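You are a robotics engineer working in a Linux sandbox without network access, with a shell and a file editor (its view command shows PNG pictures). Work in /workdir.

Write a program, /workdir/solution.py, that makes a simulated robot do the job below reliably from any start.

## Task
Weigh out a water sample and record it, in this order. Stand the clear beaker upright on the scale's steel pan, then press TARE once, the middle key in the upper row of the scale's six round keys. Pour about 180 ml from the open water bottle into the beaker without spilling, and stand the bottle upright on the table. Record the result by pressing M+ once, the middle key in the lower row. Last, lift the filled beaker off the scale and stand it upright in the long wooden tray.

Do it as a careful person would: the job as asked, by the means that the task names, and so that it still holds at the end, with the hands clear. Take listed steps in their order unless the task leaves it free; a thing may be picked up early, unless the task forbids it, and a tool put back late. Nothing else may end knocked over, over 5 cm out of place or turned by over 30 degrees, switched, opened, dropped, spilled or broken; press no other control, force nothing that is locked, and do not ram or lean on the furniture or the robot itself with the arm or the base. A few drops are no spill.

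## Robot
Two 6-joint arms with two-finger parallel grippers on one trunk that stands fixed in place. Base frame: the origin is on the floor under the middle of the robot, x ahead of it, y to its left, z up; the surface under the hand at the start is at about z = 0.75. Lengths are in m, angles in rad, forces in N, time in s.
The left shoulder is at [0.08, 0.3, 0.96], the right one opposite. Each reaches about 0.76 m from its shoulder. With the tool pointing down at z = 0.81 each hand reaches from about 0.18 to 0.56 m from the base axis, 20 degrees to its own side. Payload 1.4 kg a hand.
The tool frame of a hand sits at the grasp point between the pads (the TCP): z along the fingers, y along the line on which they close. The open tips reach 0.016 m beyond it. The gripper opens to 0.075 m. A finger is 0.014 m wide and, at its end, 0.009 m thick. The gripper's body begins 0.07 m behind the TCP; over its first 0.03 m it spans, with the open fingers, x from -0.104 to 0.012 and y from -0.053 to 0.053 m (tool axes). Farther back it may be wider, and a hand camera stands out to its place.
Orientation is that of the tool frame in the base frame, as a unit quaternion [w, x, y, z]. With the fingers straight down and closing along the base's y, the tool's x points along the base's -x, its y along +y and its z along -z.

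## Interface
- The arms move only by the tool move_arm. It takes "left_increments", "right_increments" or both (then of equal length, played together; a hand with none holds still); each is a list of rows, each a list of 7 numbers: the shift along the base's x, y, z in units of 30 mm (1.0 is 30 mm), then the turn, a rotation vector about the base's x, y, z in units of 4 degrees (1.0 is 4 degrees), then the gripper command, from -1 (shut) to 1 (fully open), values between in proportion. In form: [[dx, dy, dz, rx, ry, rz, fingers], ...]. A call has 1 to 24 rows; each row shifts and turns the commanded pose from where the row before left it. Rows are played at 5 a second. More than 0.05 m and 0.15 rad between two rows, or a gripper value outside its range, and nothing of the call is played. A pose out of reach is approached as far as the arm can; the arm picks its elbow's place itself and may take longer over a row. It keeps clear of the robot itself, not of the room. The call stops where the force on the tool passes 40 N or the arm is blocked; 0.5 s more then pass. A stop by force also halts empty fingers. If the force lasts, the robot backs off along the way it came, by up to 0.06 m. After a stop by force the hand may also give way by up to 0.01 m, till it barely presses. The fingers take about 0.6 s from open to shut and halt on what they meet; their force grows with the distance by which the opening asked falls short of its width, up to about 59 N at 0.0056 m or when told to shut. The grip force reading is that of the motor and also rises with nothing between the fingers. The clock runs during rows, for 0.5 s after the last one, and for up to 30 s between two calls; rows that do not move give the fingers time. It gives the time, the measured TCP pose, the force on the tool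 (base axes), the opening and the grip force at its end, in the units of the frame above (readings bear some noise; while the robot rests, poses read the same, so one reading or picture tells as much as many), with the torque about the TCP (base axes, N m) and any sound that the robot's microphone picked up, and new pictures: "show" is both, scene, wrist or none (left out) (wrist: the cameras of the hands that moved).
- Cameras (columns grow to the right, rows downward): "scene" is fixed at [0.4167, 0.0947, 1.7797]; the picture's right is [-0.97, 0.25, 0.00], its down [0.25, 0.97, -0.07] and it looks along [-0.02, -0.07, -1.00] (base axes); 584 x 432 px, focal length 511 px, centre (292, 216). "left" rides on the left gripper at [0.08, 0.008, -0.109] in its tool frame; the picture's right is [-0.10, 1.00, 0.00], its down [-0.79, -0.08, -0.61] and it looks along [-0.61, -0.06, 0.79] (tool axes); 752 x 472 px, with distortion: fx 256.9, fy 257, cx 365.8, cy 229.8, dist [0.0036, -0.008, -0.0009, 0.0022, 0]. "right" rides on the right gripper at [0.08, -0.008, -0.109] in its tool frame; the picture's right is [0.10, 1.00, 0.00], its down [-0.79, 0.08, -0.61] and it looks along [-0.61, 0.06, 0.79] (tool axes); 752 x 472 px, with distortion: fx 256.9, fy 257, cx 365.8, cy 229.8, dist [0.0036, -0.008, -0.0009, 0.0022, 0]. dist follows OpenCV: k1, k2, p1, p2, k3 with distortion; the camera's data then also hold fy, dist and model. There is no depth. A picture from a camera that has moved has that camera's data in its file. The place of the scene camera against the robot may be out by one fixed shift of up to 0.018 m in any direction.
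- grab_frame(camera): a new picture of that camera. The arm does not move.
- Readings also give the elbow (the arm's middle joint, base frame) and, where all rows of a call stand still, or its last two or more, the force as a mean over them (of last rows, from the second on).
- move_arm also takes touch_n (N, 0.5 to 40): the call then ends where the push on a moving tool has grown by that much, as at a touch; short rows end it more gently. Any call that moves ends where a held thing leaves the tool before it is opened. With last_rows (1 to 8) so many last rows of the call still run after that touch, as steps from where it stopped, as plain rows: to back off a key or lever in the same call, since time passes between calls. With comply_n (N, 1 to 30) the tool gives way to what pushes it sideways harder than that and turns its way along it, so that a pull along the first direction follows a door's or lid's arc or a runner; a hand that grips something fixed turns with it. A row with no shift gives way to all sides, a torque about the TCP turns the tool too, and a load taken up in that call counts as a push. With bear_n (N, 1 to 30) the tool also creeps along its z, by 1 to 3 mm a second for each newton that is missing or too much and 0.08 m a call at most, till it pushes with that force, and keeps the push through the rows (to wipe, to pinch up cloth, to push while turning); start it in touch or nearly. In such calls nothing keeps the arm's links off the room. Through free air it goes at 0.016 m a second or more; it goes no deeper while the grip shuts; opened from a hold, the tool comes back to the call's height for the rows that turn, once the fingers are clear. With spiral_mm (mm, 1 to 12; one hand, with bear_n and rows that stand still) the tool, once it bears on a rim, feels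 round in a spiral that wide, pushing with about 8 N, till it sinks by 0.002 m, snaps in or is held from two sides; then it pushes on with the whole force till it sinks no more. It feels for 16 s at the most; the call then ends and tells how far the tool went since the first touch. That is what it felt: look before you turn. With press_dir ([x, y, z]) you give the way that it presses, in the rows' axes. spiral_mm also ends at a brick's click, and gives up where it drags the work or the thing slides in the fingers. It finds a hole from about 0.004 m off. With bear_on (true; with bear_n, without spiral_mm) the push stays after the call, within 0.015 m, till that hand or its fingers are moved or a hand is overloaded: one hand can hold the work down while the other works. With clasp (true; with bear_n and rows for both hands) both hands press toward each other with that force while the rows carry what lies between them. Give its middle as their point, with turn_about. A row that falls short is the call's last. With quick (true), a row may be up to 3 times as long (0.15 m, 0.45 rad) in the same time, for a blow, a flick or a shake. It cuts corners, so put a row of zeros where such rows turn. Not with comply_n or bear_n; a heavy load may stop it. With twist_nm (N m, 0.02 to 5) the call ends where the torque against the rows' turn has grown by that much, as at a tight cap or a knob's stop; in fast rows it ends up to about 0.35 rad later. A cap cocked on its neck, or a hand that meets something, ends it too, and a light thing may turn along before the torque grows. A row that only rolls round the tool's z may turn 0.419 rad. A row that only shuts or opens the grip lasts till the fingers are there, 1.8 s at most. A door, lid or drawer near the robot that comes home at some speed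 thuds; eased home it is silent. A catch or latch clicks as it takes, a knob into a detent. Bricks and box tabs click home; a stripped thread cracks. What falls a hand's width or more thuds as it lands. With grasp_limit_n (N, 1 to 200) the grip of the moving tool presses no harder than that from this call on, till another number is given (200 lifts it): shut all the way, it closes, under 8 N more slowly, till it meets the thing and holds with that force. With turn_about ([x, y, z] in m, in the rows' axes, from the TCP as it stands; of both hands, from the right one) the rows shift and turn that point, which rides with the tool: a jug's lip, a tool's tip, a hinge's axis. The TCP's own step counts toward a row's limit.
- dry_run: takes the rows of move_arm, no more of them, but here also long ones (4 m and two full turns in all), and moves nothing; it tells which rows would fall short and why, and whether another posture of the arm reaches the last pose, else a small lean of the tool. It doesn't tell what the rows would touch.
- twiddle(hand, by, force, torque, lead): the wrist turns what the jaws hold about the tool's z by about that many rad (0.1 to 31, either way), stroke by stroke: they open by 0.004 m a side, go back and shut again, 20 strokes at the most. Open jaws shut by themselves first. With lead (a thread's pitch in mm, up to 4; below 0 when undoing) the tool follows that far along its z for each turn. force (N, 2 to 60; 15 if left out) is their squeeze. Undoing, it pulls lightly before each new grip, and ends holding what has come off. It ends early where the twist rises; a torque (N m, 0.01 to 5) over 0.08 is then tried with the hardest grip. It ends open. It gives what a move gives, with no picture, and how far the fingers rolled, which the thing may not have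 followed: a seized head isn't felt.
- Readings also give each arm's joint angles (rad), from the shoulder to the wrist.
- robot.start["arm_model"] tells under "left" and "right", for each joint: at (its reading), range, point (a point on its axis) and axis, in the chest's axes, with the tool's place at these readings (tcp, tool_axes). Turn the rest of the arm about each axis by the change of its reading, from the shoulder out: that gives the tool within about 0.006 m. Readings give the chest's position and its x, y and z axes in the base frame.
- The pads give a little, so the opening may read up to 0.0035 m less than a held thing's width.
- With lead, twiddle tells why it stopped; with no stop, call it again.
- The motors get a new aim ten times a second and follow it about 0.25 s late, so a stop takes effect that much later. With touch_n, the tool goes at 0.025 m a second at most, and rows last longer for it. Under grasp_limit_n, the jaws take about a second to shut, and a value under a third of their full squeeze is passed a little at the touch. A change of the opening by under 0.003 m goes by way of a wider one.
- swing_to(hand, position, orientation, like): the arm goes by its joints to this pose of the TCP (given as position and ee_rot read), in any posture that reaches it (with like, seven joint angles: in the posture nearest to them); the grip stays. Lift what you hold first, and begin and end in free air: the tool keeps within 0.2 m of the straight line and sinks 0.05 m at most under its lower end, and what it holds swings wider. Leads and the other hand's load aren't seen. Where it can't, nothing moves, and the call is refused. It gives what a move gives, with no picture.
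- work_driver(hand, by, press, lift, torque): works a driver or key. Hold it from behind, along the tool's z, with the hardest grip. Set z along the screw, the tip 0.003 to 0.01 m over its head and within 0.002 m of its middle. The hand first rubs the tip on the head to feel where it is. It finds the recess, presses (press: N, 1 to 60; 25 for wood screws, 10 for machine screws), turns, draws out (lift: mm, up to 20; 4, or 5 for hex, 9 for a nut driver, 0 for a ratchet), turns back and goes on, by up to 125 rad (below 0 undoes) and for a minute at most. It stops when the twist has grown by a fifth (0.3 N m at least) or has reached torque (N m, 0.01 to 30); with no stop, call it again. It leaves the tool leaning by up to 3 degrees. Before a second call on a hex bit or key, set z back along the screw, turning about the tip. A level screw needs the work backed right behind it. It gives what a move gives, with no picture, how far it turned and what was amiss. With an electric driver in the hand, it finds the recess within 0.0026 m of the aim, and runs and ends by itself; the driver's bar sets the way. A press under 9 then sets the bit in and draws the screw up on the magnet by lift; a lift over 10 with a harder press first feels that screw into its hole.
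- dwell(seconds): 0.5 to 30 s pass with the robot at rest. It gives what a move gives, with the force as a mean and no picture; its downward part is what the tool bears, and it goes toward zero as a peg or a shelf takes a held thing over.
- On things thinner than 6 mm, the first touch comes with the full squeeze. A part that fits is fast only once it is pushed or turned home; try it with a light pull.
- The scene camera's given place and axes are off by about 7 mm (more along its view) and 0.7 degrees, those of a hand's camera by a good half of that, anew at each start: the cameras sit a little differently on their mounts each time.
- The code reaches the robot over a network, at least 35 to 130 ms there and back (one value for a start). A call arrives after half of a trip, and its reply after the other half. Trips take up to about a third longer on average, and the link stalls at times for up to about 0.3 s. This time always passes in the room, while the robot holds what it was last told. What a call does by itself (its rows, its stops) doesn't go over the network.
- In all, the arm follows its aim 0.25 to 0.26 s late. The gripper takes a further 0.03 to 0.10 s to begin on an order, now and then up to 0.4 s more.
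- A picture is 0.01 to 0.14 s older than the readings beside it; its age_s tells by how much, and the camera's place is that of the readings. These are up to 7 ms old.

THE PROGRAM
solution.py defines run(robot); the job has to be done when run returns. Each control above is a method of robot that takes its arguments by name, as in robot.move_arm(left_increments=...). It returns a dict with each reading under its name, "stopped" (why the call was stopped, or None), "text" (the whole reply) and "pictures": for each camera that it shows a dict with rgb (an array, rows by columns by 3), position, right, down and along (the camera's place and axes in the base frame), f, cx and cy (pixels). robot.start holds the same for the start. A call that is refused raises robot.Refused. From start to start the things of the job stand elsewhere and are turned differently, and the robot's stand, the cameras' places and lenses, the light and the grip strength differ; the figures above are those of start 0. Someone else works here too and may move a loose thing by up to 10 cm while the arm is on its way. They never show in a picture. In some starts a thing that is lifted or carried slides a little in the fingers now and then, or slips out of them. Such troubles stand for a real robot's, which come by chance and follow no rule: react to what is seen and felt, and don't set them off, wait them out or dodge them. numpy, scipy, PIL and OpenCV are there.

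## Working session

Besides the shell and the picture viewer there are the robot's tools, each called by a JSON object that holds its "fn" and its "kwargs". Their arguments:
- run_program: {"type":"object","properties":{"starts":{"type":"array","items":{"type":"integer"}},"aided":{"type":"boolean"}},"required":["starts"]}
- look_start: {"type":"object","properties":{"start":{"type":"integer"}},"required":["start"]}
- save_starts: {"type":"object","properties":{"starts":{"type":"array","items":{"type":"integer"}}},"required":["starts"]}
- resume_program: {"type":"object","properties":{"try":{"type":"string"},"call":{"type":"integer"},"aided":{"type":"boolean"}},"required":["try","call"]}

Start 0 reads:
clock: 0.0
left_position: [0.3964, 0.3007, 0.8858]
left_ee_rot: [-0.001, 0.001, 1.0, -0.003]
left_ft_force: [-0.6, -0.1, -0.5]
left_wrist_torque: [-0.02, -0.01, -0.02]
left_finger_gap: 0.0749
left_grip_force: 0.1
left_joint angles: [-0.005, 0.466, 0.0, 1.627, 1.051, 1.566, -0.005]
left_elbow: [0.1977, 0.3003, 1.194]
right_position: [0.3985, -0.2997, 0.8845]
right_ee_rot: [0.003, -0.005, 1.0, -0.003]
right_ft_force: [0.4, 0.8, -0.6]
right_wrist_torque: [0.0, -0.02, 0.03]
right_finger_gap: 0.0748
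right_grip_force: 0.1
right_joint angles: [0.005, 0.468, 0.0, 1.627, 1.04, 1.578, -0.005]
right_elbow: [0.1988, -0.3013, 1.1978]
chest position: [-0.0, -0.0001, 0.9599]
chest axes: [[1.0, 0.0, 0.0], [0.0, 1.0, 0.0], [0.0, 0.0, 1.0]]
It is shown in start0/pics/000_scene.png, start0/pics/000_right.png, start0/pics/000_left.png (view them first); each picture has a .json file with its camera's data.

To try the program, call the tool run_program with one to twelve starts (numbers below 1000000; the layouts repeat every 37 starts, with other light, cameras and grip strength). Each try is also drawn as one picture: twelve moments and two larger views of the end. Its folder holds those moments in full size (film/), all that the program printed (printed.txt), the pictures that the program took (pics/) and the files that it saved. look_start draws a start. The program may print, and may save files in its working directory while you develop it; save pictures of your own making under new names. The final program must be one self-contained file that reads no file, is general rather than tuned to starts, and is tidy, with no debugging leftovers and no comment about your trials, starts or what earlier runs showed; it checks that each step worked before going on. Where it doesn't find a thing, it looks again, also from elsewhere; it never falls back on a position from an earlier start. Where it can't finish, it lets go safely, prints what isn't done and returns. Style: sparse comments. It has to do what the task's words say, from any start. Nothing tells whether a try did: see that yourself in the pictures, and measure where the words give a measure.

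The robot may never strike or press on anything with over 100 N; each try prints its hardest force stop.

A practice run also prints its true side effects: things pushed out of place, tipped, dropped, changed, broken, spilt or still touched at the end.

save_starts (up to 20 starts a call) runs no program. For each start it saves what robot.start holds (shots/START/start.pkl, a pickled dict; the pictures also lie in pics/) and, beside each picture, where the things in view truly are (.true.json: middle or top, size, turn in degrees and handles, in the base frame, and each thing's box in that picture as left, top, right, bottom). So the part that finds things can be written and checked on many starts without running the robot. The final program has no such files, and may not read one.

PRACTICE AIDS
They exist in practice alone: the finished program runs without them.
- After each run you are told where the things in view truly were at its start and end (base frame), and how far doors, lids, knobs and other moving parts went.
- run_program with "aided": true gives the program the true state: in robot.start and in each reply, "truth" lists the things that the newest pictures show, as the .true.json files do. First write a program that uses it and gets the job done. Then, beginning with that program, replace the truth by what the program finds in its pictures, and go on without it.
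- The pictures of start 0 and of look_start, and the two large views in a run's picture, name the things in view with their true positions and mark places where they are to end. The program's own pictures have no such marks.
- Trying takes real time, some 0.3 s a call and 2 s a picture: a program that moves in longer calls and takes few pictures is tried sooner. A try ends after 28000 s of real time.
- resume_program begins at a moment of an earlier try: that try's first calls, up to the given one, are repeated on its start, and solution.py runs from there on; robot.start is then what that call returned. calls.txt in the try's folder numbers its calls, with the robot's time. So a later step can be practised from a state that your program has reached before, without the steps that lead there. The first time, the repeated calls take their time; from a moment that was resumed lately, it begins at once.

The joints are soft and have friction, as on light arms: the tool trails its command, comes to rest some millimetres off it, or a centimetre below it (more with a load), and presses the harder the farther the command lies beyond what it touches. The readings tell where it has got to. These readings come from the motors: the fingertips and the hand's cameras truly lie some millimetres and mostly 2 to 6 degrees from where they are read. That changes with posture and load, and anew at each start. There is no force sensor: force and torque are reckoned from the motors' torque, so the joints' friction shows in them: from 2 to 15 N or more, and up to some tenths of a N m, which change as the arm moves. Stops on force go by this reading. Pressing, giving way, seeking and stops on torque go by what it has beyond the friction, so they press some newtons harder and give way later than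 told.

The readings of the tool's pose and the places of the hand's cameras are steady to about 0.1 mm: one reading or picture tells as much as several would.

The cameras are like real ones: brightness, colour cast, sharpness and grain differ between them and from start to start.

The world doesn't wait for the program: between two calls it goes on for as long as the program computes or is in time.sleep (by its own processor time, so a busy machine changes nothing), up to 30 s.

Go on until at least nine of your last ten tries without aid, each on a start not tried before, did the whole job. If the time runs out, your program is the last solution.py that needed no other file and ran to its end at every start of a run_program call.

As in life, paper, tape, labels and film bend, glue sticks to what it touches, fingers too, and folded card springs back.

```bash
cd /workdir; ls -laR . | head -50; for f in start0/pics/*.json; do echo $f; cat $f; echo; done; nproc; free -g; python3 -c "import cv2, scipy, numpy; print(cv2.__version__, scipy.__version__, numpy.__version__)"; pip list 2>/dev/null
```

```text
.:
total 16
drwxr-xr-x  4 agent agent 4096 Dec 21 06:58 .
drwxr-xr-x 22 root  root  4096 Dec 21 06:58 ..
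drwxr-xr-x  2 agent agent 4096 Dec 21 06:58 pics
drwxr-xr-x  3 agent agent 4096 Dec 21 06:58 start0

./pics:
total 8
drwxr-xr-x 2 agent agent 4096 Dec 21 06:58 .
drwxr-xr-x 4 agent agent 4096 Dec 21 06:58 ..

./start0:
total 12
drwxr-xr-x 3 agent agent 4096 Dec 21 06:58 .
drwxr-xr-x 4 agent agent 4096 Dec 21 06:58 ..
drwxr-xr-x 2 agent agent 4096 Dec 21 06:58 pics

./start0/pics:
total 1252
drwxr-xr-x 2 agent agent   4096 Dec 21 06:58 .
drwxr-xr-x 3 agent agent   4096 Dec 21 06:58 ..
-rw-r--r-- 1 agent agent    276 Jan  1  1970 000_left.json
-rw-r--r-- 1 agent agent 433632 Jan  1  1970 000_left.png
-rw-r--r-- 1 agent agent    277 Jan  1  1970 000_right.json
-rw-r--r-- 1 agent agent 472098 Jan  1  1970 000_right.png
-rw-r--r-- 1 agent agent    198 Jan  1  1970 000_scene.json
-rw-r--r-- 1 agent agent 349880 Jan  1  1970 000_scene.png
start0/pics/000_left.json
{"position": [0.3174, 0.3091, 0.9951], "right": [0.098, 0.9951, -0.0073], "down": [0.7878, -0.0731, 0.6116], "along": [0.608, -0.0657, -0.7912], "f": 256.9, "cx": 365.8, "cy": 229.8, "fy": 257.0, "dist": [0.0036, -0.008, -0.0009, 0.0022, 0], "model": "radial", "age_s": 0.126}
start0/pics/000_right.json
{"position": [0.3182, -0.3085, 0.9936], "right": [-0.1082, 0.9941, -0.0091], "down": [0.7825, 0.0909, 0.6158], "along": [0.613, 0.0596, -0.7878], "f": 256.9, "cx": 365.8, "cy": 229.8, "fy": 257.0, "dist": [0.0036, -0.008, -0.0009, 0.0022, 0], "model": "radial", "age_s": 0.138}
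start0/pics/000_scene.json
{"position": [0.4167, 0.0947, 1.7797], "right": [-0.9693, 0.2457, 0.0], "down": [0.2451, 0.9668, -0.0723], "along": [-0.0178, -0.0701, -0.9974], "f": 510.7, "cx": 292.0, "cy": 216.0, "age_s": 0.125}
2
               total        used        free      shared  buff/cache   available
Mem:               3           0           3           0           0           3
Swap:              0           0           0
4.12.0 1.16.1 2.3.5
```

View /workdir/start0/pics/000_scene.png

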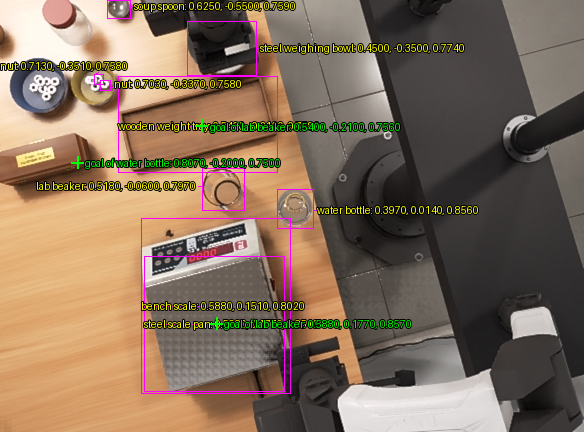

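View /workdir/start0/pics/000_right.png

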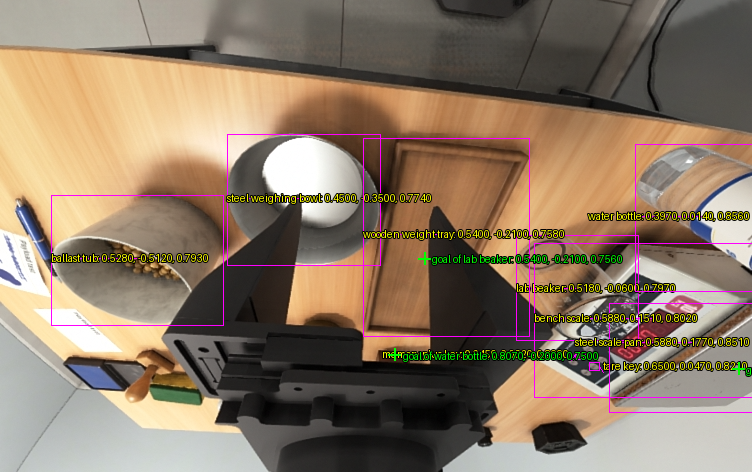

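View /workdir/start0/pics/000_left.png

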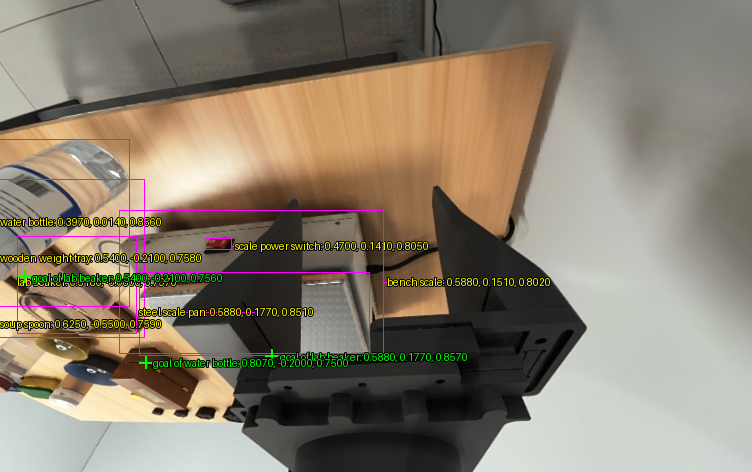

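{"fn": "save_starts", "kwargs": {"starts": [0,1,2,3,4,5,6,7,8,9,10,11,12,13,14,15,16,17,18,19]}}

```text
shots/0: start.pkl, pics/000_scene.true.json, pics/000_right.true.json, pics/000_left.true.json
shots/1: start.pkl, pics/000_scene.true.json, pics/000_right.true.json, pics/000_left.true.json
shots/2: start.pkl, pics/000_scene.true.json, pics/000_right.true.json, pics/000_left.true.json
shots/3: start.pkl, pics/000_scene.true.json, pics/000_right.true.json, pics/000_left.true.json
shots/4: start.pkl, pics/000_scene.true.json, pics/000_right.true.json, pics/000_left.true.json
shots/5: start.pkl, pics/000_scene.true.json, pics/000_right.true.json, pics/000_left.true.json
shots/6: start.pkl, pics/000_scene.true.json, pics/000_right.true.json, pics/000_left.true.json
shots/7: start.pkl, pics/000_scene.true.json, pics/000_right.true.json, pics/000_left.true.json
shots/8: start.pkl, pics/000_scene.true.json, pics/000_right.true.json, pics/000_left.true.json
shots/9: start.pkl, pics/000_scene.true.json, pics/000_right.true.json, pics/000_left.true.json
shots/10: start.pkl, pics/000_scene.true.json, pics/000_right.true.json, pics/000_left.true.json
shots/11: start.pkl, pics/000_scene.true.json, pics/000_right.true.json, pics/000_left.true.json
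shots/12: start.pkl, pics/000_scene.true.json, pics/000_right.true.json, pics/000_left.true.json
shots/13: start.pkl, pics/000_scene.true.json, pics/000_right.true.json, pics/000_left.true.json
shots/14: start.pkl, pics/000_scene.true.json, pics/000_right.true.json, pics/000_left.true.json
shots/15: start.pkl, pics/000_scene.true.json, pics/000_right.true.json, pics/000_left.true.json
shots/16: start.pkl, pics/000_scene.true.json, pics/000_right.true.json, pics/000_left.true.json
shots/17: start.pkl, pics/000_scene.true.json, pics/000_right.true.json, pics/000_left.true.json
shots/18: start.pkl, pics/000_scene.true.json, pics/000_right.true.json, pics/000_left.true.json
shots/19: start.pkl, pics/000_scene.true.json, pics/000_right.true.json, pics/000_left.true.json
```

```bash
cd /workdir; ls shots/0 shots/0/pics; cat shots/0/pics/000_scene.true.json; echo; cat shots/0/pics/000_right.true.json; echo; cat shots/0/pics/000_left.true.json; python3 -c "
import pickle
d=pickle.load(open('shots/0/start.pkl','rb'))
for k,v in d.items():
    if k=='pictures':
        for c,p in v.items(): print(c,{a:(b if a!='rgb' else b.shape) for a,b in p.items()})
    else: print(k,':',v)
"
```

```text
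shots/0:
pics
start.pkl

shots/0/pics:
000_left.json
000_left.png
000_left.true.json
000_right.json
000_right.png
000_right.true.json
000_scene.json
000_scene.png
000_scene.true.json
{"time_s": 0.0, "things": [{"name": "lab beaker", "centre": [0.518, -0.06, 0.797], "size": [0.075, 0.071, 0.095], "yaw": 116.0, "tilt": 0, "foot_top_z": [0.75, 0.845], "box": [202, 168, 244, 210]}, {"name": "weighing surface", "top": [0.588, 0.177, 0.857], "size": [0.2, 0.18], "yaw": 0.0}, {"name": "tare key", "centre": [0.65, 0.047, 0.821], "handles": [[0.65, 0.046, 0.822]], "moves": "slides", "axis": [0.0, 0.63, -0.78], "now": -0.0, "shut_open": [0.0, 0.001]}, {"name": "water bottle", "centre": [0.397, 0.014, 0.856], "size": [0.064, 0.064, 0.213], "yaw": 96.0, "tilt": 0, "foot_top_z": [0.75, 0.963], "box": [277, 189, 313, 228]}, {"name": "work table", "top": [0.807, -0.2, 0.75], "size": [0.894, 1.28], "yaw": 0.0}, {"name": "memory plus key", "centre": [0.645, 0.032, 0.809], "handles": [[0.645, 0.031, 0.81]], "moves": "slides", "axis": [0.0, 0.63, -0.78], "now": -0.0, "shut_open": [0.0, 0.001]}, {"name": "weight tray", "top": [0.54, -0.21, 0.756], "size": [0.28, 0.106], "yaw": 0.0}, {"name": "steel weighing bowl", "centre": [0.45, -0.35, 0.774], "size": [0.136, 0.133, 0.049], "yaw": 0.0, "tilt": 0, "foot_top_z": [0.75, 0.799], "box": [187, 21, 256, 75]}, {"name": "scale power switch", "centre": [0.47, 0.141, 0.805], "handles": [[0.468, 0.141, 0.805]], "moves": "turns", "axis": [0.0, 0.0, -1.0], "pivot": [0.471, 0.141, 0.805], "now": 12.0, "shut_open": [-12.0, 12.0]}, {"name": "wooden weight tray", "centre": [0.54, -0.21, 0.758], "size": [0.3, 0.125, 0.016], "yaw": 0.0, "tilt": 0, "foot_top_z": [0.75, 0.766], "box": [118, 76, 277, 172]}, {"name": "steel scale pan", "centre": [0.588, 0.177, 0.851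], "size": [0.214, 0.192, 0.013], "yaw": 0.0, "tilt": 0, "foot_top_z": [0.844, 0.857], "box": [144, 256, 284, 391]}, {"name": "bench scale", "centre": [0.588, 0.151, 0.802], "size": [0.233, 0.289, 0.104], "yaw": 0.0, "tilt": 0, "foot_top_z": [0.75, 0.854], "box": [141, 218, 290, 393]}, {"name": "ballast tub", "centre": [0.528, -0.512, 0.793], "size": [0.12, 0.117, 0.085], "yaw": 28.0, "tilt": 0, "foot_top_z": [0.75, 0.835]}, {"name": "nut", "centre": [0.703, -0.337, 0.758], "size": [0.019, 0.016, 0.008], "yaw": 13.0, "tilt": 0, "foot_top_z": [0.754, 0.762], "box": [100, 80, 110, 90]}, {"name": "nut", "centre": [0.713, -0.351, 0.758], "size": [0.019, 0.016, 0.008], "yaw": 31.0, "tilt": 0, "foot_top_z": [0.754, 0.762], "box": [94, 74, 103, 84]}, {"name": "soup spoon", "centre": [0.625, -0.55, 0.759], "size": [0.177, 0.045, 0.018], "yaw": 79.0, "tilt": 0, "foot_top_z": [0.75, 0.768], "handles": [[0.62, -0.574, 0.759]], "box": [107, 0, 130, 18]}]}
{"time_s": 0.0, "things": [{"name": "lab beaker", "centre": [0.518, -0.06, 0.797], "size": [0.075, 0.071, 0.095], "yaw": 116.0, "tilt": 0, "foot_top_z": [0.75, 0.845], "box": [516, 235, 638, 340]}, {"name": "weighing surface", "top": [0.588, 0.177, 0.857], "size": [0.2, 0.18], "yaw": 0.0}, {"name": "tare key", "centre": [0.65, 0.047, 0.821], "handles": [[0.65, 0.046, 0.822]], "moves": "slides", "axis": [0.0, 0.63, -0.78], "now": -0.0, "shut_open": [0.0, 0.001], "box": [589, 362, 599, 370]}, {"name": "water bottle", "centre": [0.397, 0.014, 0.856], "size": [0.064, 0.064, 0.213], "yaw": 96.0, "tilt": 0, "foot_top_z": [0.75, 0.963], "box": [635, 144, 779, 291]}, {"name": "work table", "top": [0.807, -0.2, 0.75], "size": [0.894, 1.28], "yaw": 0.0}, {"name": "memory plus key", "centre": [0.645, 0.032, 0.809], "handles": [[0.645, 0.031,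 0.81]], "moves": "slides", "axis": [0.0, 0.63, -0.78], "now": -0.0, "shut_open": [0.0, 0.001], "box": [575, 351, 585, 359]}, {"name": "weight tray", "top": [0.54, -0.21, 0.756], "size": [0.28, 0.106], "yaw": 0.0}, {"name": "steel weighing bowl", "centre": [0.45, -0.35, 0.774], "size": [0.136, 0.133, 0.049], "yaw": 0.0, "tilt": 0, "foot_top_z": [0.75, 0.799], "box": [227, 134, 380, 265]}, {"name": "scale power switch", "centre": [0.47, 0.141, 0.805], "handles": [[0.468, 0.141, 0.805]], "moves": "turns", "axis": [0.0, 0.0, -1.0], "pivot": [0.471, 0.141, 0.805], "now": 12.0, "shut_open": [-12.0, 12.0]}, {"name": "wooden weight tray", "centre": [0.54, -0.21, 0.758], "size": [0.3, 0.125, 0.016], "yaw": 0.0, "tilt": 0, "foot_top_z": [0.75, 0.766], "box": [363, 138, 529, 336]}, {"name": "steel scale pan", "centre": [0.588, 0.177, 0.851], "size": [0.214, 0.192, 0.013], "yaw": 0.0, "tilt": 0, "foot_top_z": [0.844, 0.857], "box": [609, 303, 778, 412]}, {"name": "bench scale", "centre": [0.588, 0.151, 0.802], "size": [0.233, 0.289, 0.104], "yaw": 0.0, "tilt": 0, "foot_top_z": [0.75, 0.854], "box": [534, 243, 780, 397]}, {"name": "ballast tub", "centre": [0.528, -0.512, 0.793], "size": [0.12, 0.117, 0.085], "yaw": 28.0, "tilt": 0, "foot_top_z": [0.75, 0.835], "box": [51, 195, 223, 325]}, {"name": "nut", "centre": [0.703, -0.337, 0.758], "size": [0.019, 0.016, 0.008], "yaw": 13.0, "tilt": 0, "foot_top_z": [0.754, 0.762]}, {"name": "nut", "centre": [0.713, -0.351, 0.758], "size": [0.019, 0.016, 0.008], "yaw": 31.0, "tilt": 0, "foot_top_z": [0.754, 0.762]}, {"name": "soup spoon", "centre": [0.625, -0.55, 0.759], "size": [0.177, 0.045, 0.018], "yaw": 79.0, "tilt": 0, "foot_top_z": [0.75, 0.768], "handles": [[0.62, -0.574, 0.759]]}]}
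{"time_s": 0.0, "things": [{"name": "lab beaker", "centre": [0.518, -0.06, 0.797], "size": [0.075, 0.071, 0.095], "yaw": 116.0, "tilt": 0, "foot_top_z": [0.75, 0.845], "box": [17, 236, 136, 333]}, {"name": "weighing surface", "top": [0.588, 0.177, 0.857], "size": [0.2, 0.18], "yaw": 0.0}, {"name": "tare key", "centre": [0.65, 0.047, 0.821], "handles": [[0.65, 0.046, 0.822]], "moves": "slides", "axis": [0.0, 0.63, -0.78], "now": -0.0, "shut_open": [0.0, 0.001]}, {"name": "water bottle", "centre": [0.397, 0.014, 0.856], "size": [0.064, 0.064, 0.213], "yaw": 96.0, "tilt": 0, "foot_top_z": [0.75, 0.963], "box": [-37, 139, 129, 306]}, {"name": "work table", "top": [0.807, -0.2, 0.75], "size": [0.894, 1.28], "yaw": 0.0}, {"name": "memory plus key", "centre": [0.645, 0.032, 0.809], "handles": [[0.645, 0.031, 0.81]], "moves": "slides", "axis": [0.0, 0.63, -0.78], "now": -0.0, "shut_open": [0.0, 0.001]}, {"name": "weight tray", "top": [0.54, -0.21, 0.756], "size": [0.28, 0.106], "yaw": 0.0}, {"name": "steel weighing bowl", "centre": [0.45, -0.35, 0.774], "size": [0.136, 0.133, 0.049], "yaw": 0.0, "tilt": 0, "foot_top_z": [0.75, 0.799]}, {"name": "scale power switch", "centre": [0.47, 0.141, 0.805], "handles": [[0.468, 0.141, 0.805]], "moves": "turns", "axis": [0.0, 0.0, -1.0], "pivot": [0.471, 0.141, 0.805], "now": 12.0, "shut_open": [-12.0, 12.0], "box": [205, 238, 231, 249]}, {"name": "wooden weight tray", "centre": [0.54, -0.21, 0.758], "size": [0.3, 0.125, 0.016], "yaw": 0.0, "tilt": 0, "foot_top_z": [0.75, 0.766], "box": [-38, 179, 144, 337]}, {"name": "steel scale pan", "centre": [0.588, 0.177, 0.851], "size": [0.214, 0.192, 0.013], "yaw": 0.0, "tilt": 0, "foot_top_z": [0.844, 0.857], "box": [139, 272, 369, 355]}, {"name": "bench scale", "centre": [0.588, 0.151, 0.802], "size":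 [0.233, 0.289, 0.104], "yaw": 0.0, "tilt": 0, "foot_top_z": [0.75, 0.854], "box": [119, 210, 383, 353]}, {"name": "ballast tub", "centre": [0.528, -0.512, 0.793], "size": [0.12, 0.117, 0.085], "yaw": 28.0, "tilt": 0, "foot_top_z": [0.75, 0.835]}, {"name": "nut", "centre": [0.703, -0.337, 0.758], "size": [0.019, 0.016, 0.008], "yaw": 13.0, "tilt": 0, "foot_top_z": [0.754, 0.762]}, {"name": "nut", "centre": [0.713, -0.351, 0.758], "size": [0.019, 0.016, 0.008], "yaw": 31.0, "tilt": 0, "foot_top_z": [0.754, 0.762]}, {"name": "soup spoon", "centre": [0.625, -0.55, 0.759], "size": [0.177, 0.045, 0.018], "yaw": 79.0, "tilt": 0, "foot_top_z": [0.75, 0.768], "handles": [[0.62, -0.574, 0.759]], "box": [-36, 312, -14, 329]}]}stopped : None
text : clock: 0.0
left_position: [0.3964, 0.3007, 0.8858]
left_ee_rot: [-0.001, 0.001, 1.0, -0.003]
left_ft_force: [-0.6, -0.1, -0.5]
left_wrist_torque: [-0.02, -0.01, -0.02]
left_finger_gap: 0.0749
left_grip_force: 0.1
left_joint angles: [-0.005, 0.466, 0.0, 1.627, 1.051, 1.566, -0.005]
left_elbow: [0.1977, 0.3003, 1.194]
right_position: [0.3985, -0.2997, 0.8845]
right_ee_rot: [0.003, -0.005, 1.0, -0.003]
right_ft_force: [0.4, 0.8, -0.6]
right_wrist_torque: [0.0, -0.02, 0.03]
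right_finger_gap: 0.0748
right_grip_force: 0.1
right_joint angles: [0.005, 0.468, 0.0, 1.627, 1.04, 1.578, -0.005]
right_elbow: [0.1988, -0.3013, 1.1978]
chest position: [-0.0, -0.0001, 0.9599]
chest axes: [[1.0, 0.0, 0.0], [0.0, 1.0, 0.0], [0.0, 0.0, 1.0]]
clock : 0.0
left_position : [0.3964, 0.3007, 0.8858]
left_ee_rot : [-0.001, 0.001, 1.0, -0.003]
left_ft_force : [-0.6, -0.1, -0.5]
left_wrist_torque : [-0.02, -0.01, -0.02]
left_finger_gap : 0.0749
left_grip_force : 0.1
left_joint angles : [-0.005, 0.466, 0.0, 1.627, 1.051, 1.566, -0.005]
left_elbow : [0.1977, 0.3003, 1.194]
right_position : [0.3985, -0.2997, 0.8845]
right_ee_rot : [0.003, -0.005, 1.0, -0.003]
right_ft_force : [0.4, 0.8, -0.6]
right_wrist_torque : [0.0, -0.02, 0.03]
right_finger_gap : 0.0748
right_grip_force : 0.1
right_joint angles : [0.005, 0.468, 0.0, 1.627, 1.04, 1.578, -0.005]
right_elbow : [0.1988, -0.3013, 1.1978]
chest position : [-0.0, -0.0001, 0.9599]
chest axes : [[1.0, 0.0, 0.0], [0.0, 1.0, 0.0], [0.0, 0.0, 1.0]]
scene {'position': array([0.4167, 0.0947, 1.7797]), 'right': array([-0.9693,  0.2457,  0.    ]), 'down': array([ 0.2451,  0.9668, -0.0723]), 'along': array([-0.0178, -0.0701, -0.9974]), 'f': 510.7, 'cx': 292.0, 'cy': 216.0, 'age_s': 0.125, 'rgb': (432, 584, 3)}
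right {'position': array([ 0.3182, -0.3085,  0.9936]), 'right': array([-0.1082,  0.9941, -0.0091]), 'down': array([0.7825, 0.0909, 0.6158]), 'along': array([ 0.613 ,  0.0596, -0.7878]), 'f': 256.9, 'cx': 365.8, 'cy': 229.8, 'fy': 257.0, 'dist': array([ 0.0036, -0.008 , -0.0009,  0.0022,  0.    ]), 'model': 'radial', 'age_s': 0.138, 'rgb': (472, 752, 3)}
left {'position': array([0.3174, 0.3091, 0.9951]), 'right': array([ 0.098 ,  0.9951, -0.0073]), 'down': array([ 0.7878, -0.0731,  0.6116]), 'along': array([ 0.608 , -0.0657, -0.7912]), 'f': 256.9, 'cx': 365.8, 'cy': 229.8, 'fy': 257.0, 'dist': array([ 0.0036, -0.008 , -0.0009,  0.0022,  0.    ]), 'model': 'radial', 'age_s': 0.126, 'rgb': (472, 752, 3)}
arm_model : {'left': {'at': [-0.00436, 0.46548, 0.0, 1.62612, 1.05104, 1.56486, -0.00559], 'range': [[-2.58309, 3.01942], [-1.53589, 2.05949], [0.0, 0.0], [0.03491, 3.05433], [-1.53589, 1.53589], [0.03491, 3.10669], [-2.05949, 2.05949]], 'point': [[0.06, 0.3, -0.0409], [0.08, 0.3001, 0.0], [0.08, 0.3001, 0.0], [0.1985, 0.3006, 0.2359], [0.4409, 0.3016, 0.1661], [0.4803, 0.3018, 0.092], [0.4407, 0.3015, 0.0568]], 'axis': [[0.0, 0.0, -1.0], [-0.0044, 1.0, 0.0], [0.0, 0.0, 0.0], [-0.0044, 1.0, 0.0], [-0.0044, 1.0, 0.0], [1.0, 0.0044, -0.001], [0.001, 0.0059, 1.0]], 'slides': [False, False, False, False, False, False, False], 'tcp': [0.3966, 0.3007, -0.0742], 'tool_axes': [[-1.0, 0.0011, 0.001], [0.0011, 1.0, -0.0059], [-0.001, -0.0059, -1.0]]}, 'right': {'at': [0.00559, 0.46757, 0.0, 1.627, 1.04091, 1.57813, -0.00471], 'range': [[-2.58309, 3.01942], [-1.53589, 2.05949], [0.0, 0.0], [0.03491, 3.05433], [-1.53589, 1.53589], [0.03491, 3.10669], [-2.05949, 2.05949]], 'point': [[0.06, -0.3, -0.0409], [0.08, -0.2999, 0.0], [0.08, -0.2999, 0.0], [0.199, -0.2992, 0.2357], [0.4412, -0.2978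, 0.1651], [0.4811, -0.2976, 0.0913], [0.4418, -0.2981, 0.0558]], 'axis': [[0.0, 0.0, 1.0], [-0.0056, 1.0, 0.0], [0.0, 0.0, 0.0], [-0.0056, 1.0, 0.0], [-0.0056, 1.0, 0.0], [-1.0, -0.0056, -0.006], [0.0061, -0.0073, -1.0]], 'slides': [False, False, False, False, False, False, False], 'tcp': [0.3986, -0.2995, -0.0755], 'tool_axes': [[-0.9999, -0.0103, -0.006], [-0.0103, 0.9999, -0.0073], [0.0061, -0.0073, -1.0]]}}
```

{"fn": "save_starts", "kwargs": {"starts": [20,21,22,23,24,25,26,27,28,29,30,31,32,33,34,35,36,37,38,39]}}

```text
shots/20: start.pkl, pics/000_scene.true.json, pics/000_right.true.json, pics/000_left.true.json
shots/21: start.pkl, pics/000_scene.true.json, pics/000_right.true.json, pics/000_left.true.json
shots/22: start.pkl, pics/000_scene.true.json, pics/000_right.true.json, pics/000_left.true.json
shots/23: start.pkl, pics/000_scene.true.json, pics/000_right.true.json, pics/000_left.true.json
shots/24: start.pkl, pics/000_scene.true.json, pics/000_right.true.json, pics/000_left.true.json
shots/25: start.pkl, pics/000_scene.true.json, pics/000_right.true.json, pics/000_left.true.json
shots/26: start.pkl, pics/000_scene.true.json, pics/000_right.true.json, pics/000_left.true.json
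shots/27: start.pkl, pics/000_scene.true.json, pics/000_right.true.json, pics/000_left.true.json
shots/28: start.pkl, pics/000_scene.true.json, pics/000_right.true.json, pics/000_left.true.json
shots/29: start.pkl, pics/000_scene.true.json, pics/000_right.true.json, pics/000_left.true.json
shots/30: start.pkl, pics/000_scene.true.json, pics/000_right.true.json, pics/000_left.true.json
shots/31: start.pkl, pics/000_scene.true.json, pics/000_right.true.json, pics/000_left.true.json
shots/32: start.pkl, pics/000_scene.true.json, pics/000_right.true.json, pics/000_left.true.json
shots/33: start.pkl, pics/000_scene.true.json, pics/000_right.true.json, pics/000_left.true.json
shots/34: start.pkl, pics/000_scene.true.json, pics/000_right.true.json, pics/000_left.true.json
shots/35: start.pkl, pics/000_scene.true.json, pics/000_right.true.json, pics/000_left.true.json
shots/36: start.pkl, pics/000_scene.true.json, pics/000_right.true.json, pics/000_left.true.json
shots/37: start.pkl, pics/000_scene.true.json, pics/000_right.true.json, pics/000_left.true.json
shots/38: start.pkl, pics/000_scene.true.json, pics/000_right.true.json, pics/000_left.true.json
shots/39: start.pkl, pics/000_scene.true.json, pics/000_right.true.json, pics/000_left.true.json
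```

```bash
cd /workdir; cat > tab.py <<'E'
import json,pickle,glob,numpy as np
for s in range(40):
    try: T=json.load(open(f'shots/{s}/pics/000_scene.true.json'))['things']
    except: continue
    d=pickle.load(open(f'shots/{s}/start.pkl','rb'))
    g={t['name']:t for t in T}
    def f(n):
        if n not in g: return '   none   '
        t=g[n]; c=t.get('centre',t.get('top'))
        return '(%.3f %.3f %.3f y%4.0f)'%(*c,t.get('yaw',0))
    print(s,'B',f('lab beaker'),'W',f('water bottle'),'S',f('bench scale'),'T',f('wooden weight tray'),'tare',f('tare key'),'tab',f('work table'))
for s in range(40):
    try: T=json.load(open(f'shots/{s}/pics/000_scene.true.json'))['things']
    except: continue
    d=pickle.load(open(f'shots/{s}/start.pkl','rb'))
    g={t['name']:t for t in T}
    p=d['pictures']['scene']
    print(s,p['position'],p['right'],p['along'],p['f'],p['rgb'].shape,d['left_position'],d['right_position'],d['chest position'],[g[n]['size'] for n in ('lab beaker','water bottle') if n in g])
E
python3 tab.py
```

```text
0 B (0.518 -0.060 0.797 y 116) W (0.397 0.014 0.856 y  96) S (0.588 0.151 0.802 y   0) T (0.540 -0.210 0.758 y   0) tare (0.650 0.047 0.821 y   0) tab (0.807 -0.200 0.750 y   0)
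1 B (0.569 -0.062 0.797 y-164) W (0.391 0.090 0.856 y  37) S (0.588 0.151 0.802 y   0) T (0.540 -0.210 0.758 y   0) tare (0.650 0.047 0.821 y   0) tab (0.807 -0.200 0.750 y   0)
2 B (0.608 -0.073 0.797 y  78) W (0.444 -0.088 0.856 y -70) S (0.638 0.151 0.802 y   0) T (0.590 -0.210 0.758 y   0) tare (0.700 0.047 0.821 y   0) tab (0.857 -0.200 0.750 y   0)
3 B (0.711 -0.042 0.797 y -99) W (0.421 0.103 0.856 y  91) S (0.588 0.201 0.802 y   0) T (0.540 -0.160 0.758 y   0) tare (0.650 0.097 0.821 y   0) tab    none   
4 B (0.727 -0.072 0.797 y -49) W (0.376 -0.058 0.856 y  10) S (0.588 0.151 0.802 y   0) T (0.458 -0.199 0.758 y  -4) tare (0.650 0.047 0.821 y   0) tab    none   
5 B (0.561 -0.006 0.797 y  -6) W (0.400 -0.018 0.856 y  15) S (0.588 0.201 0.802 y   0) T (0.547 -0.147 0.758 y 178) tare (0.650 0.097 0.821 y   0) tab (0.807 -0.150 0.750 y   0)
6 B (0.619 -0.063 0.797 y 152) W (0.388 0.030 0.856 y-172) S (0.588 0.151 0.802 y   0) T (0.540 -0.210 0.758 y   0) tare (0.650 0.047 0.821 y   0) tab (0.807 -0.200 0.750 y   0)
7 B (0.687 -0.165 0.797 y -97) W (0.476 -0.070 0.856 y -25) S (0.588 0.151 0.802 y   0) T (0.468 -0.202 0.758 y 177) tare (0.650 0.047 0.821 y   0) tab (0.807 -0.200 0.750 y   0)
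8 B (0.525 -0.061 0.797 y  12) W (0.379 0.022 0.856 y -11) S (0.588 0.151 0.802 y   0) T (0.540 -0.210 0.758 y   0) tare (0.650 0.047 0.821 y   0) tab (0.807 -0.200 0.750 y   0)
9 B (0.515 -0.085 0.797 y-117) W (0.369 0.045 0.856 y  -7) S (0.538 0.151 0.802 y   0) T (0.490 -0.210 0.758 y   0) tare (0.600 0.047 0.821 y   0) tab (0.757 -0.200 0.750 y   0)
10 B (0.628 -0.062 0.797 y  51) W (0.462 -0.075 0.856 y -91) S (0.638 0.151 0.802 y   0) T (0.620 -0.196 0.758 y 178) tare (0.700 0.047 0.821 y   0) tab (0.857 -0.200 0.750 y   0)
11 B (0.654 -0.023 0.797 y  77) W (0.404 0.116 0.856 y -80) S (0.588 0.201 0.802 y   0) T (0.540 -0.160 0.758 y   0) tare (0.650 0.097 0.821 y   0) tab (0.807 -0.150 0.750 y   0)
12 B (0.650 -0.083 0.797 y  42) W (0.392 0.082 0.856 y-128) S (0.588 0.151 0.802 y   0) T (0.540 -0.210 0.758 y   0) tare (0.650 0.047 0.821 y   0) tab (0.807 -0.200 0.750 y   0)
13 B (0.517 -0.067 0.797 y -93) W (0.375 -0.084 0.856 y -41) S (0.538 0.151 0.802 y   0) T (0.490 -0.210 0.758 y   0) tare (0.600 0.047 0.821 y   0) tab (0.757 -0.200 0.750 y   0)
14 B (0.525 -0.008 0.797 y -46) W (0.407 0.104 0.856 y -58) S (0.588 0.201 0.802 y   0) T (0.603 -0.146 0.758 y-179) tare (0.650 0.097 0.821 y   0) tab (0.807 -0.150 0.750 y   0)
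15 B (0.706 -0.011 0.797 y  32) W (0.435 0.111 0.856 y  76) S (0.638 0.201 0.802 y   0) T (0.590 -0.160 0.758 y   0) tare (0.700 0.097 0.821 y   0) tab    none   
16 B (0.516 -0.069 0.797 y -59) W (0.404 0.001 0.856 y  19) S (0.588 0.151 0.802 y   0) T (0.540 -0.210 0.758 y   0) tare (0.650 0.047 0.821 y   0) tab (0.807 -0.200 0.750 y   0)
17 B (0.594 -0.087 0.797 y   8) W (0.360 -0.069 0.856 y-164) S (0.538 0.151 0.802 y   0) T (0.490 -0.210 0.758 y   0) tare (0.600 0.047 0.821 y   0) tab (0.757 -0.200 0.750 y   0)
18 B (0.624 -0.090 0.797 y -86) W (0.495 -0.092 0.856 y-150) S (0.588 0.151 0.802 y   0) T (0.540 -0.210 0.758 y   0) tare (0.650 0.047 0.821 y   0) tab (0.807 -0.200 0.750 y   0)
19 B (0.673 -0.065 0.797 y-165) W (0.456 -0.024 0.856 y -16) S (0.638 0.151 0.802 y   0) T (0.590 -0.210 0.758 y   0) tare (0.700 0.047 0.821 y   0) tab (0.857 -0.200 0.750 y   0)
20 B (0.612 -0.065 0.797 y  81) W (0.415 -0.007 0.856 y -21) S (0.588 0.151 0.802 y   0) T (0.540 -0.210 0.758 y   0) tare (0.650 0.047 0.821 y   0) tab (0.807 -0.200 0.750 y   0)
21 B (0.692 -0.072 0.797 y 160) W (0.419 -0.063 0.856 y -74) S (0.588 0.151 0.802 y   0) T (0.540 -0.210 0.758 y   0) tare (0.650 0.047 0.821 y   0) tab (0.807 -0.200 0.750 y   0)
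22 B (0.680 -0.012 0.797 y  90) W (0.446 -0.010 0.856 y-107) S (0.588 0.201 0.802 y   0) T (0.540 -0.160 0.758 y   0) tare (0.650 0.097 0.821 y   0) tab    none   
23 B (0.726 -0.073 0.797 y -84) W (0.476 -0.081 0.856 y -20) S (0.638 0.151 0.802 y   0) T (0.590 -0.210 0.758 y   0) tare (0.700 0.047 0.821 y   0) tab    none   
24 B (0.530 -0.060 0.797 y 103) W (0.376 0.009 0.856 y   1) S (0.538 0.151 0.802 y   0) T (0.490 -0.210 0.758 y   0) tare (0.600 0.047 0.821 y   0) tab (0.757 -0.200 0.750 y   0)
25 B (0.607 -0.052 0.797 y  11) W (0.368 0.057 0.856 y  -5) S (0.538 0.151 0.802 y   0) T (0.466 -0.197 0.758 y   1) tare (0.600 0.047 0.821 y   0) tab (0.757 -0.200 0.750 y   0)
26 B (0.593 -0.070 0.797 y  95) W (0.355 0.072 0.856 y  20) S (0.538 0.151 0.802 y   0) T (0.490 -0.210 0.758 y   0) tare (0.600 0.047 0.821 y   0) tab (0.757 -0.200 0.750 y   0)
27 B (0.626 -0.078 0.797 y -17) W (0.460 -0.088 0.856 y  16) S (0.638 0.151 0.802 y   0) T (0.590 -0.210 0.758 y   0) tare (0.700 0.047 0.821 y   0) tab (0.857 -0.200 0.750 y   0)
28 B (0.588 -0.071 0.797 y  56) W (0.426 -0.070 0.856 y-110) S (0.588 0.151 0.802 y   0) T (0.540 -0.210 0.758 y   0) tare (0.650 0.047 0.821 y   0) tab (0.807 -0.200 0.750 y   0)
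29 B (0.592 -0.081 0.797 y -98) W (0.399 0.060 0.856 y-137) S (0.588 0.151 0.802 y   0) T (0.540 -0.210 0.758 y   0) tare (0.650 0.047 0.821 y   0) tab (0.807 -0.200 0.750 y   0)
30 B (0.691 -0.076 0.797 y-131) W (0.454 -0.080 0.856 y-114) S (0.638 0.151 0.802 y   0) T (0.590 -0.210 0.758 y   0) tare (0.700 0.047 0.821 y   0) tab    none   
31 B (0.543 -0.037 0.797 y-155) W (0.448 0.090 0.856 y-169) S (0.638 0.201 0.802 y   0) T (0.590 -0.160 0.758 y   0) tare (0.700 0.097 0.821 y   0) tab (0.857 -0.150 0.750 y   0)
32 B (0.555 -0.069 0.797 y-166) W (0.410 0.050 0.856 y 148) S (0.588 0.151 0.802 y   0) T (0.540 -0.210 0.758 y   0) tare (0.650 0.047 0.821 y   0) tab (0.807 -0.200 0.750 y   0)
33 B (0.722 -0.052 0.797 y  17) W (0.379 -0.084 0.856 y-168) S (0.588 0.151 0.802 y   0) T (0.599 -0.175 0.758 y -90) tare (0.650 0.047 0.821 y   0) tab (0.807 -0.200 0.750 y   0)
34 B (0.540 -0.075 0.797 y 175) W (0.383 -0.043 0.856 y  43) S (0.588 0.151 0.802 y   0) T (0.540 -0.210 0.758 y   0) tare (0.650 0.047 0.821 y   0) tab (0.807 -0.200 0.750 y   0)
35 B (0.747 -0.061 0.797 y-168) W (0.386 -0.048 0.856 y 150) S (0.588 0.151 0.802 y   0) T (0.540 -0.210 0.758 y   0) tare (0.650 0.047 0.821 y   0) tab (0.807 -0.200 0.750 y   0)
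36 B (0.659 -0.058 0.797 y   5) W (0.460 -0.100 0.856 y 175) S (0.538 0.151 0.802 y   0) T (0.490 -0.210 0.758 y   0) tare (0.600 0.047 0.821 y   0) tab (0.757 -0.200 0.750 y   0)
37 B (0.518 -0.060 0.797 y 116) W (0.397 0.014 0.856 y  96) S (0.588 0.151 0.802 y   0) T (0.540 -0.210 0.758 y   0) tare (0.650 0.047 0.821 y   0) tab (0.807 -0.200 0.750 y   0)
38 B (0.569 -0.062 0.797 y-164) W (0.391 0.090 0.856 y  37) S (0.588 0.151 0.802 y   0) T (0.540 -0.210 0.758 y   0) tare (0.650 0.047 0.821 y   0) tab (0.807 -0.200 0.750 y   0)
39 B (0.608 -0.073 0.797 y  78) W (0.444 -0.088 0.856 y -70) S (0.638 0.151 0.802 y   0) T (0.590 -0.210 0.758 y   0) tare (0.700 0.047 0.821 y   0) tab (0.857 -0.200 0.750 y   0)
0 [0.4167 0.0947 1.7797] [-0.9693  0.2457  0.    ] [-0.0178 -0.0701 -0.9974] 510.7 (432, 584, 3) [0.3964, 0.3007, 0.8858] [0.3985, -0.2997, 0.8845] [-0.0, -0.0001, 0.9599] [[0.075, 0.071, 0.095], [0.064, 0.064, 0.213]]
1 [0.3455 0.1422 1.7731] [-0.6998 -0.7143  0.    ] [ 0.1241 -0.1216 -0.9848] 485.6 (432, 584, 3) [0.3978, 0.2975, 0.8851] [0.3978, -0.2994, 0.8841] [0.0001, -0.0001, 0.96] [[0.075, 0.071, 0.095], [0.064, 0.064, 0.213]]
2 [0.027  0.0189 1.4632] [ 0.2509 -0.968   0.    ] [ 0.4429  0.1148 -0.8892] 248.3 (432, 584, 3) [0.3936, 0.3, 0.8917] [0.3992, -0.3027, 0.8848] [-0.0001, 0.0002, 0.96] [[0.075, 0.071, 0.095], [0.064, 0.064, 0.213]]
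3 [0.4053 0.0476 1.7851] [ 0.2033 -0.9791  0.    ] [ 0.0961  0.02   -0.9952] 433.0 (432, 584, 3) [0.3969, 0.3003, 0.8855] [0.3973, -0.2998, 0.8844] [-0.0, -0.0001, 0.9599] [[0.075, 0.071, 0.095], [0.064, 0.064, 0.213]]
4 [ 0.3071 -0.0286  1.7508] [ 0.2426 -0.9701  0.    ] [ 0.1447  0.0362 -0.9888] 420.4 (432, 584, 3) [0.3987, 0.2974, 0.887] [0.3979, -0.3029, 0.8846] [0.0, 0.0003, 0.96] [[0.075, 0.071, 0.095], [0.064, 0.064, 0.213]]
5 [0.119  0.098  1.7539] [-0.2329 -0.9725  0.    ] [ 0.3386 -0.0811 -0.9374] 593.5 (432, 584, 3) [0.3945, 0.3029, 0.8876] [0.3977, -0.3006, 0.8846] [-0.0001, -0.0001, 0.96] [[0.075, 0.071, 0.095], [0.064, 0.064, 0.213]]
6 [0.3266 0.0069 1.7832] [-0.3853 -0.9228  0.    ] [ 0.1038 -0.0434 -0.9936] 472.9 (432, 584, 3) [0.3967, 0.3031, 0.8854] [0.3987, -0.3002, 0.8845] [-0.0001, 0.0001, 0.96] [[0.075, 0.071, 0.095], [0.064, 0.064, 0.213]]
7 [ 0.7563 -0.7754  1.7571] [0.9383 0.3458 0.    ] [-0.246   0.6676 -0.7028] 593.5 (432, 584, 3) [0.3994, 0.2972, 0.885] [0.3968, -0.3032, 0.8847] [-0.0002, 0.0, 0.96] [[0.075, 0.071, 0.095], [0.064, 0.064, 0.213]]
8 [0.1436 0.1673 1.731 ] [-0.461  -0.8874  0.    ] [ 0.3235 -0.1681 -0.9312] 586.8 (432, 584, 3) [0.3971, 0.2975, 0.8845] [0.3951, -0.2998, 0.8843] [-0.0, 0.0002, 0.9601] [[0.075, 0.071, 0.095], [0.064, 0.064, 0.213]]
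9 [0.3182 0.0623 1.7741] [-0.3746 -0.9272  0.    ] [ 0.0901 -0.0364 -0.9953] 499.0 (432, 584, 3) [0.397, 0.3019, 0.8852] [0.3938, -0.3025, 0.8844] [0.0001, 0.0, 0.96] [[0.075, 0.071, 0.095], [0.064, 0.064, 0.213]]
10 [0.053  0.0191 1.492 ] [ 0.1893 -0.9819  0.    ] [ 0.7045  0.1358 -0.6966] 245.1 (432, 584, 3) [0.3936, 0.2973, 0.8889] [0.3978, -0.303, 0.8842] [-0.0002, 0.0002, 0.96] [[0.075, 0.071, 0.095], [0.064, 0.064, 0.213]]
11 [0.0302 0.0073 1.4641] [ 0.0946 -0.9955  0.    ] [ 0.4665  0.0443 -0.8834] 220.7 (432, 584, 3) [0.3981, 0.3025, 0.8854] [0.3974, -0.3002, 0.8844] [0.0001, 0.0, 0.9599] [[0.075, 0.071, 0.095], [0.064, 0.064, 0.213]]
12 [0.0455 0.0054 1.4795] [ 0.059  -0.9983  0.    ] [ 0.6199  0.0366 -0.7838] 236.4 (432, 584, 3) [0.3982, 0.3008, 0.8854] [0.3974, -0.2996, 0.8841] [-0.0, -0.0, 0.9599] [[0.075, 0.071, 0.095], [0.064, 0.064, 0.213]]
13 [ 0.68   -1.2531  1.8526] [0.9808 0.1952 0.    ] [-0.1586  0.7966 -0.5833] 593.5 (432, 584, 3) [0.3965, 0.2992, 0.8854] [0.3981, -0.3028, 0.8842] [-0.0001, 0.0001, 0.9599] [[0.075, 0.071, 0.095], [0.064, 0.064, 0.213]]
14 [ 0.2303 -0.4837  1.5939] [ 0.9402 -0.3407  0.    ] [ 0.2187  0.6035 -0.7668] 445.0 (432, 584, 3) [0.3969, 0.2994, 0.8854] [0.3975, -0.2995, 0.8843] [-0.0002, 0.0003, 0.96] [[0.075, 0.071, 0.095], [0.064, 0.064, 0.213]]
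15 [0.199  0.0216 1.7686] [-0.0895 -0.996   0.    ] [ 0.3084 -0.0277 -0.9508] 502.7 (432, 584, 3) [0.3965, 0.3035, 0.885] [0.3985, -0.3027, 0.8846] [0.0002, -0.0, 0.96] [[0.075, 0.071, 0.095], [0.064, 0.064, 0.213]]
16 [0.4566 0.052  1.7834] [1.     0.     0.0026] [ 0.0026 -0.0327 -0.9995] 536.3 (432, 584, 3) [0.3977, 0.2968, 0.8849] [0.3978, -0.3029, 0.8845] [-0.0001, 0.0, 0.9601] [[0.075, 0.071, 0.095], [0.064, 0.064, 0.213]]
17 [0.0338 0.0216 1.4697] [ 0.2611 -0.9653  0.    ] [ 0.5109  0.1382 -0.8484] 244.7 (432, 584, 3) [0.3969, 0.2992, 0.8856] [0.3983, -0.2995, 0.8849] [0.0001, -0.0001, 0.96] [[0.075, 0.071, 0.095], [0.064, 0.064, 0.213]]
18 [0.0485 0.0043 1.4831] [ 0.0461 -0.9989  0.    ] [ 0.6508  0.03   -0.7587] 248.0 (432, 584, 3) [0.3987, 0.2983, 0.8852] [0.3992, -0.2979, 0.8852] [0.0002, -0.0001, 0.9602] [[0.075, 0.071, 0.095], [0.064, 0.064, 0.213]]
19 [0.7233 0.085  1.739 ] [-0.4617  0.8871  0.    ] [-0.2356 -0.1226 -0.9641] 448.7 (432, 584, 3) [0.3978, 0.2979, 0.8852] [0.3944, -0.3001, 0.8844] [0.0001, 0.0001, 0.96] [[0.075, 0.071, 0.095], [0.064, 0.064, 0.213]]
20 [ 0.2833 -0.0782  1.7644] [ 0.3697 -0.9292  0.    ] [ 0.2229  0.0887 -0.9708] 483.5 (432, 584, 3) [0.3979, 0.2971, 0.8849] [0.3969, -0.2993, 0.8841] [0.0001, 0.0001, 0.9599] [[0.075, 0.071, 0.095], [0.064, 0.064, 0.213]]
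21 [ 0.1385 -1.4849  1.2412] [ 0.9666 -0.2564  0.    ] [ 0.2511  0.9466 -0.2023] 593.5 (432, 584, 3) [0.3985, 0.3011, 0.8857] [0.3983, -0.2993, 0.8846] [0.0001, -0.0, 0.9601] [[0.075, 0.071, 0.095], [0.064, 0.064, 0.213]]
22 [0.0369 0.0282 1.4746] [ 0.3222 -0.9467  0.    ] [ 0.5471  0.1862 -0.8161] 296.0 (432, 584, 3) [0.3967, 0.2975, 0.8851] [0.398, -0.3018, 0.8845] [0.0001, -0.0001, 0.96] [[0.075, 0.071, 0.095], [0.064, 0.064, 0.213]]
23 [ 0.2269 -0.0958  1.7136] [ 0.3494 -0.937   0.    ] [ 0.3501  0.1306 -0.9276] 465.3 (432, 584, 3) [0.3982, 0.2996, 0.8855] [0.3993, -0.298, 0.8852] [-0.0001, 0.0, 0.9601] [[0.075, 0.071, 0.095], [0.064, 0.064, 0.213]]
24 [0.4094 0.152  1.7613] [-0.9154  0.4026  0.    ] [-0.0736 -0.1674 -0.9831] 422.6 (432, 584, 3) [0.3972, 0.299, 0.8852] [0.398, -0.2989, 0.8846] [0.0002, -0.0001, 0.96] [[0.075, 0.071, 0.095], [0.064, 0.064, 0.213]]
25 [0.3079 0.1118 1.7625] [-0.5926 -0.8055  0.    ] [ 0.1244 -0.0915 -0.988 ] 518.9 (432, 584, 3) [0.3999, 0.2999, 0.8857] [0.3976, -0.2999, 0.8845] [-0.0001, -0.0001, 0.9599] [[0.075, 0.071, 0.095], [0.064, 0.064, 0.213]]
26 [0.2941 0.1575 2.1194] [-0.6474 -0.7622  0.    ] [ 0.1159 -0.0984 -0.9884] 593.5 (432, 584, 3) [0.3974, 0.3009, 0.8858] [0.398, -0.3003, 0.8843] [0.0001, 0.0, 0.96] [[0.075, 0.071, 0.095], [0.064, 0.064, 0.213]]
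27 [ 0.5285 -0.0638  1.7779] [0.9865 0.1636 0.    ] [-0.0162  0.0978 -0.9951] 533.9 (432, 584, 3) [0.3976, 0.3011, 0.885] [0.3975, -0.303, 0.8846] [-0.0001, -0.0001, 0.9602] [[0.075, 0.071, 0.095], [0.064, 0.064, 0.213]]
28 [0.0369 0.0154 1.4714] [ 0.1826 -0.9832  0.    ] [ 0.5369  0.0997 -0.8378] 262.3 (432, 584, 3) [0.3976, 0.3004, 0.8856] [0.3979, -0.3028, 0.8845] [0.0, -0.0002, 0.9602] [[0.075, 0.071, 0.095], [0.064, 0.064, 0.213]]
29 [0.0429 0.0174 1.4782] [ 0.1919 -0.9814  0.    ] [ 0.5985  0.117  -0.7925] 270.7 (432, 584, 3) [0.3979, 0.3029, 0.8863] [0.3973, -0.3012, 0.8844] [0.0001, -0.0, 0.96] [[0.075, 0.071, 0.095], [0.064, 0.064, 0.213]]
30 [3.5100e-02 2.0000e-04 1.4682e+00] [ 0.0027 -1.      0.    ] [ 0.5137  0.0014 -0.858 ] 264.3 (432, 584, 3) [0.3979, 0.3007, 0.8852] [0.3983, -0.303, 0.8845] [0.0001, -0.0, 0.96] [[0.075, 0.071, 0.095], [0.064, 0.064, 0.213]]
31 [0.4301 0.1294 1.8047] [-0.771  -0.6368  0.    ] [ 0.0751 -0.091  -0.993 ] 593.5 (432, 584, 3) [0.3982, 0.2976, 0.8854] [0.3954, -0.3001, 0.8843] [-0.0001, -0.0001, 0.9598] [[0.075, 0.071, 0.095], [0.064, 0.064, 0.213]]
32 [ 0.2225 -0.0229  1.7574] [ 0.1056 -0.9944  0.    ] [ 0.2338  0.0248 -0.972 ] 552.7 (432, 584, 3) [0.3985, 0.2989, 0.8857] [0.3968, -0.3028, 0.8844] [-0.0001, 0.0002, 0.9602] [[0.075, 0.071, 0.095], [0.064, 0.064, 0.213]]
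33 [ 0.3071 -0.0878  1.7578] [ 0.6123 -0.7907  0.    ] [ 0.1511  0.117  -0.9816] 420.3 (432, 584, 3) [0.3982, 0.298, 0.8856] [0.3988, -0.2995, 0.8844] [-0.0001, 0.0, 0.9602] [[0.075, 0.071, 0.095], [0.064, 0.064, 0.213]]
34 [ 0.3205 -0.1029  1.7802] [ 0.6564 -0.7544  0.    ] [ 0.1482  0.129  -0.9805] 528.4 (432, 584, 3) [0.3958, 0.3011, 0.887] [0.3988, -0.3029, 0.8845] [-0.0001, -0.0, 0.96] [[0.075, 0.071, 0.095], [0.064, 0.064, 0.213]]
35 [0.4157 0.0713 2.1018] [-0.936  -0.3519  0.    ] [ 0.0359 -0.0954 -0.9948] 593.5 (432, 584, 3) [0.3967, 0.3013, 0.8854] [0.3969, -0.299, 0.8849] [0.0001, 0.0, 0.96] [[0.075, 0.071, 0.095], [0.064, 0.064, 0.213]]
36 [ 0.5233 -0.1547  1.7252] [0.862  0.5069 0.    ] [-0.118   0.2007 -0.9725] 513.9 (432, 584, 3) [0.3968, 0.3023, 0.8854] [0.3982, -0.2994, 0.8844] [-0.0001, -0.0001, 0.96] [[0.075, 0.071, 0.095], [0.064, 0.064, 0.213]]
37 [0.3587 0.0936 1.7796] [-0.653  -0.7574  0.    ] [ 0.1025 -0.0883 -0.9908] 593.5 (432, 584, 3) [0.396, 0.2997, 0.8855] [0.3985, -0.3034, 0.8845] [0.0, 0.0, 0.96] [[0.075, 0.071, 0.095], [0.064, 0.064, 0.213]]
38 [0.3326 0.0974 1.7766] [-0.4777 -0.8785  0.    ] [ 0.1274 -0.0693 -0.9894] 459.7 (432, 584, 3) [0.3979, 0.3037, 0.8853] [0.398, -0.2995, 0.8842] [0.0001, -0.0001, 0.9599] [[0.075, 0.071, 0.095], [0.064, 0.064, 0.213]]
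39 [ 0.0281 -0.0018  1.4621] [-0.0254 -0.9997  0.    ] [ 0.445  -0.0113 -0.8955] 224.7 (432, 584, 3) [0.394, 0.2999, 0.8927] [0.3994, -0.2996, 0.8845] [0.0001, -0.0001, 0.9602] [[0.075, 0.071, 0.095], [0.064, 0.064, 0.213]]
```

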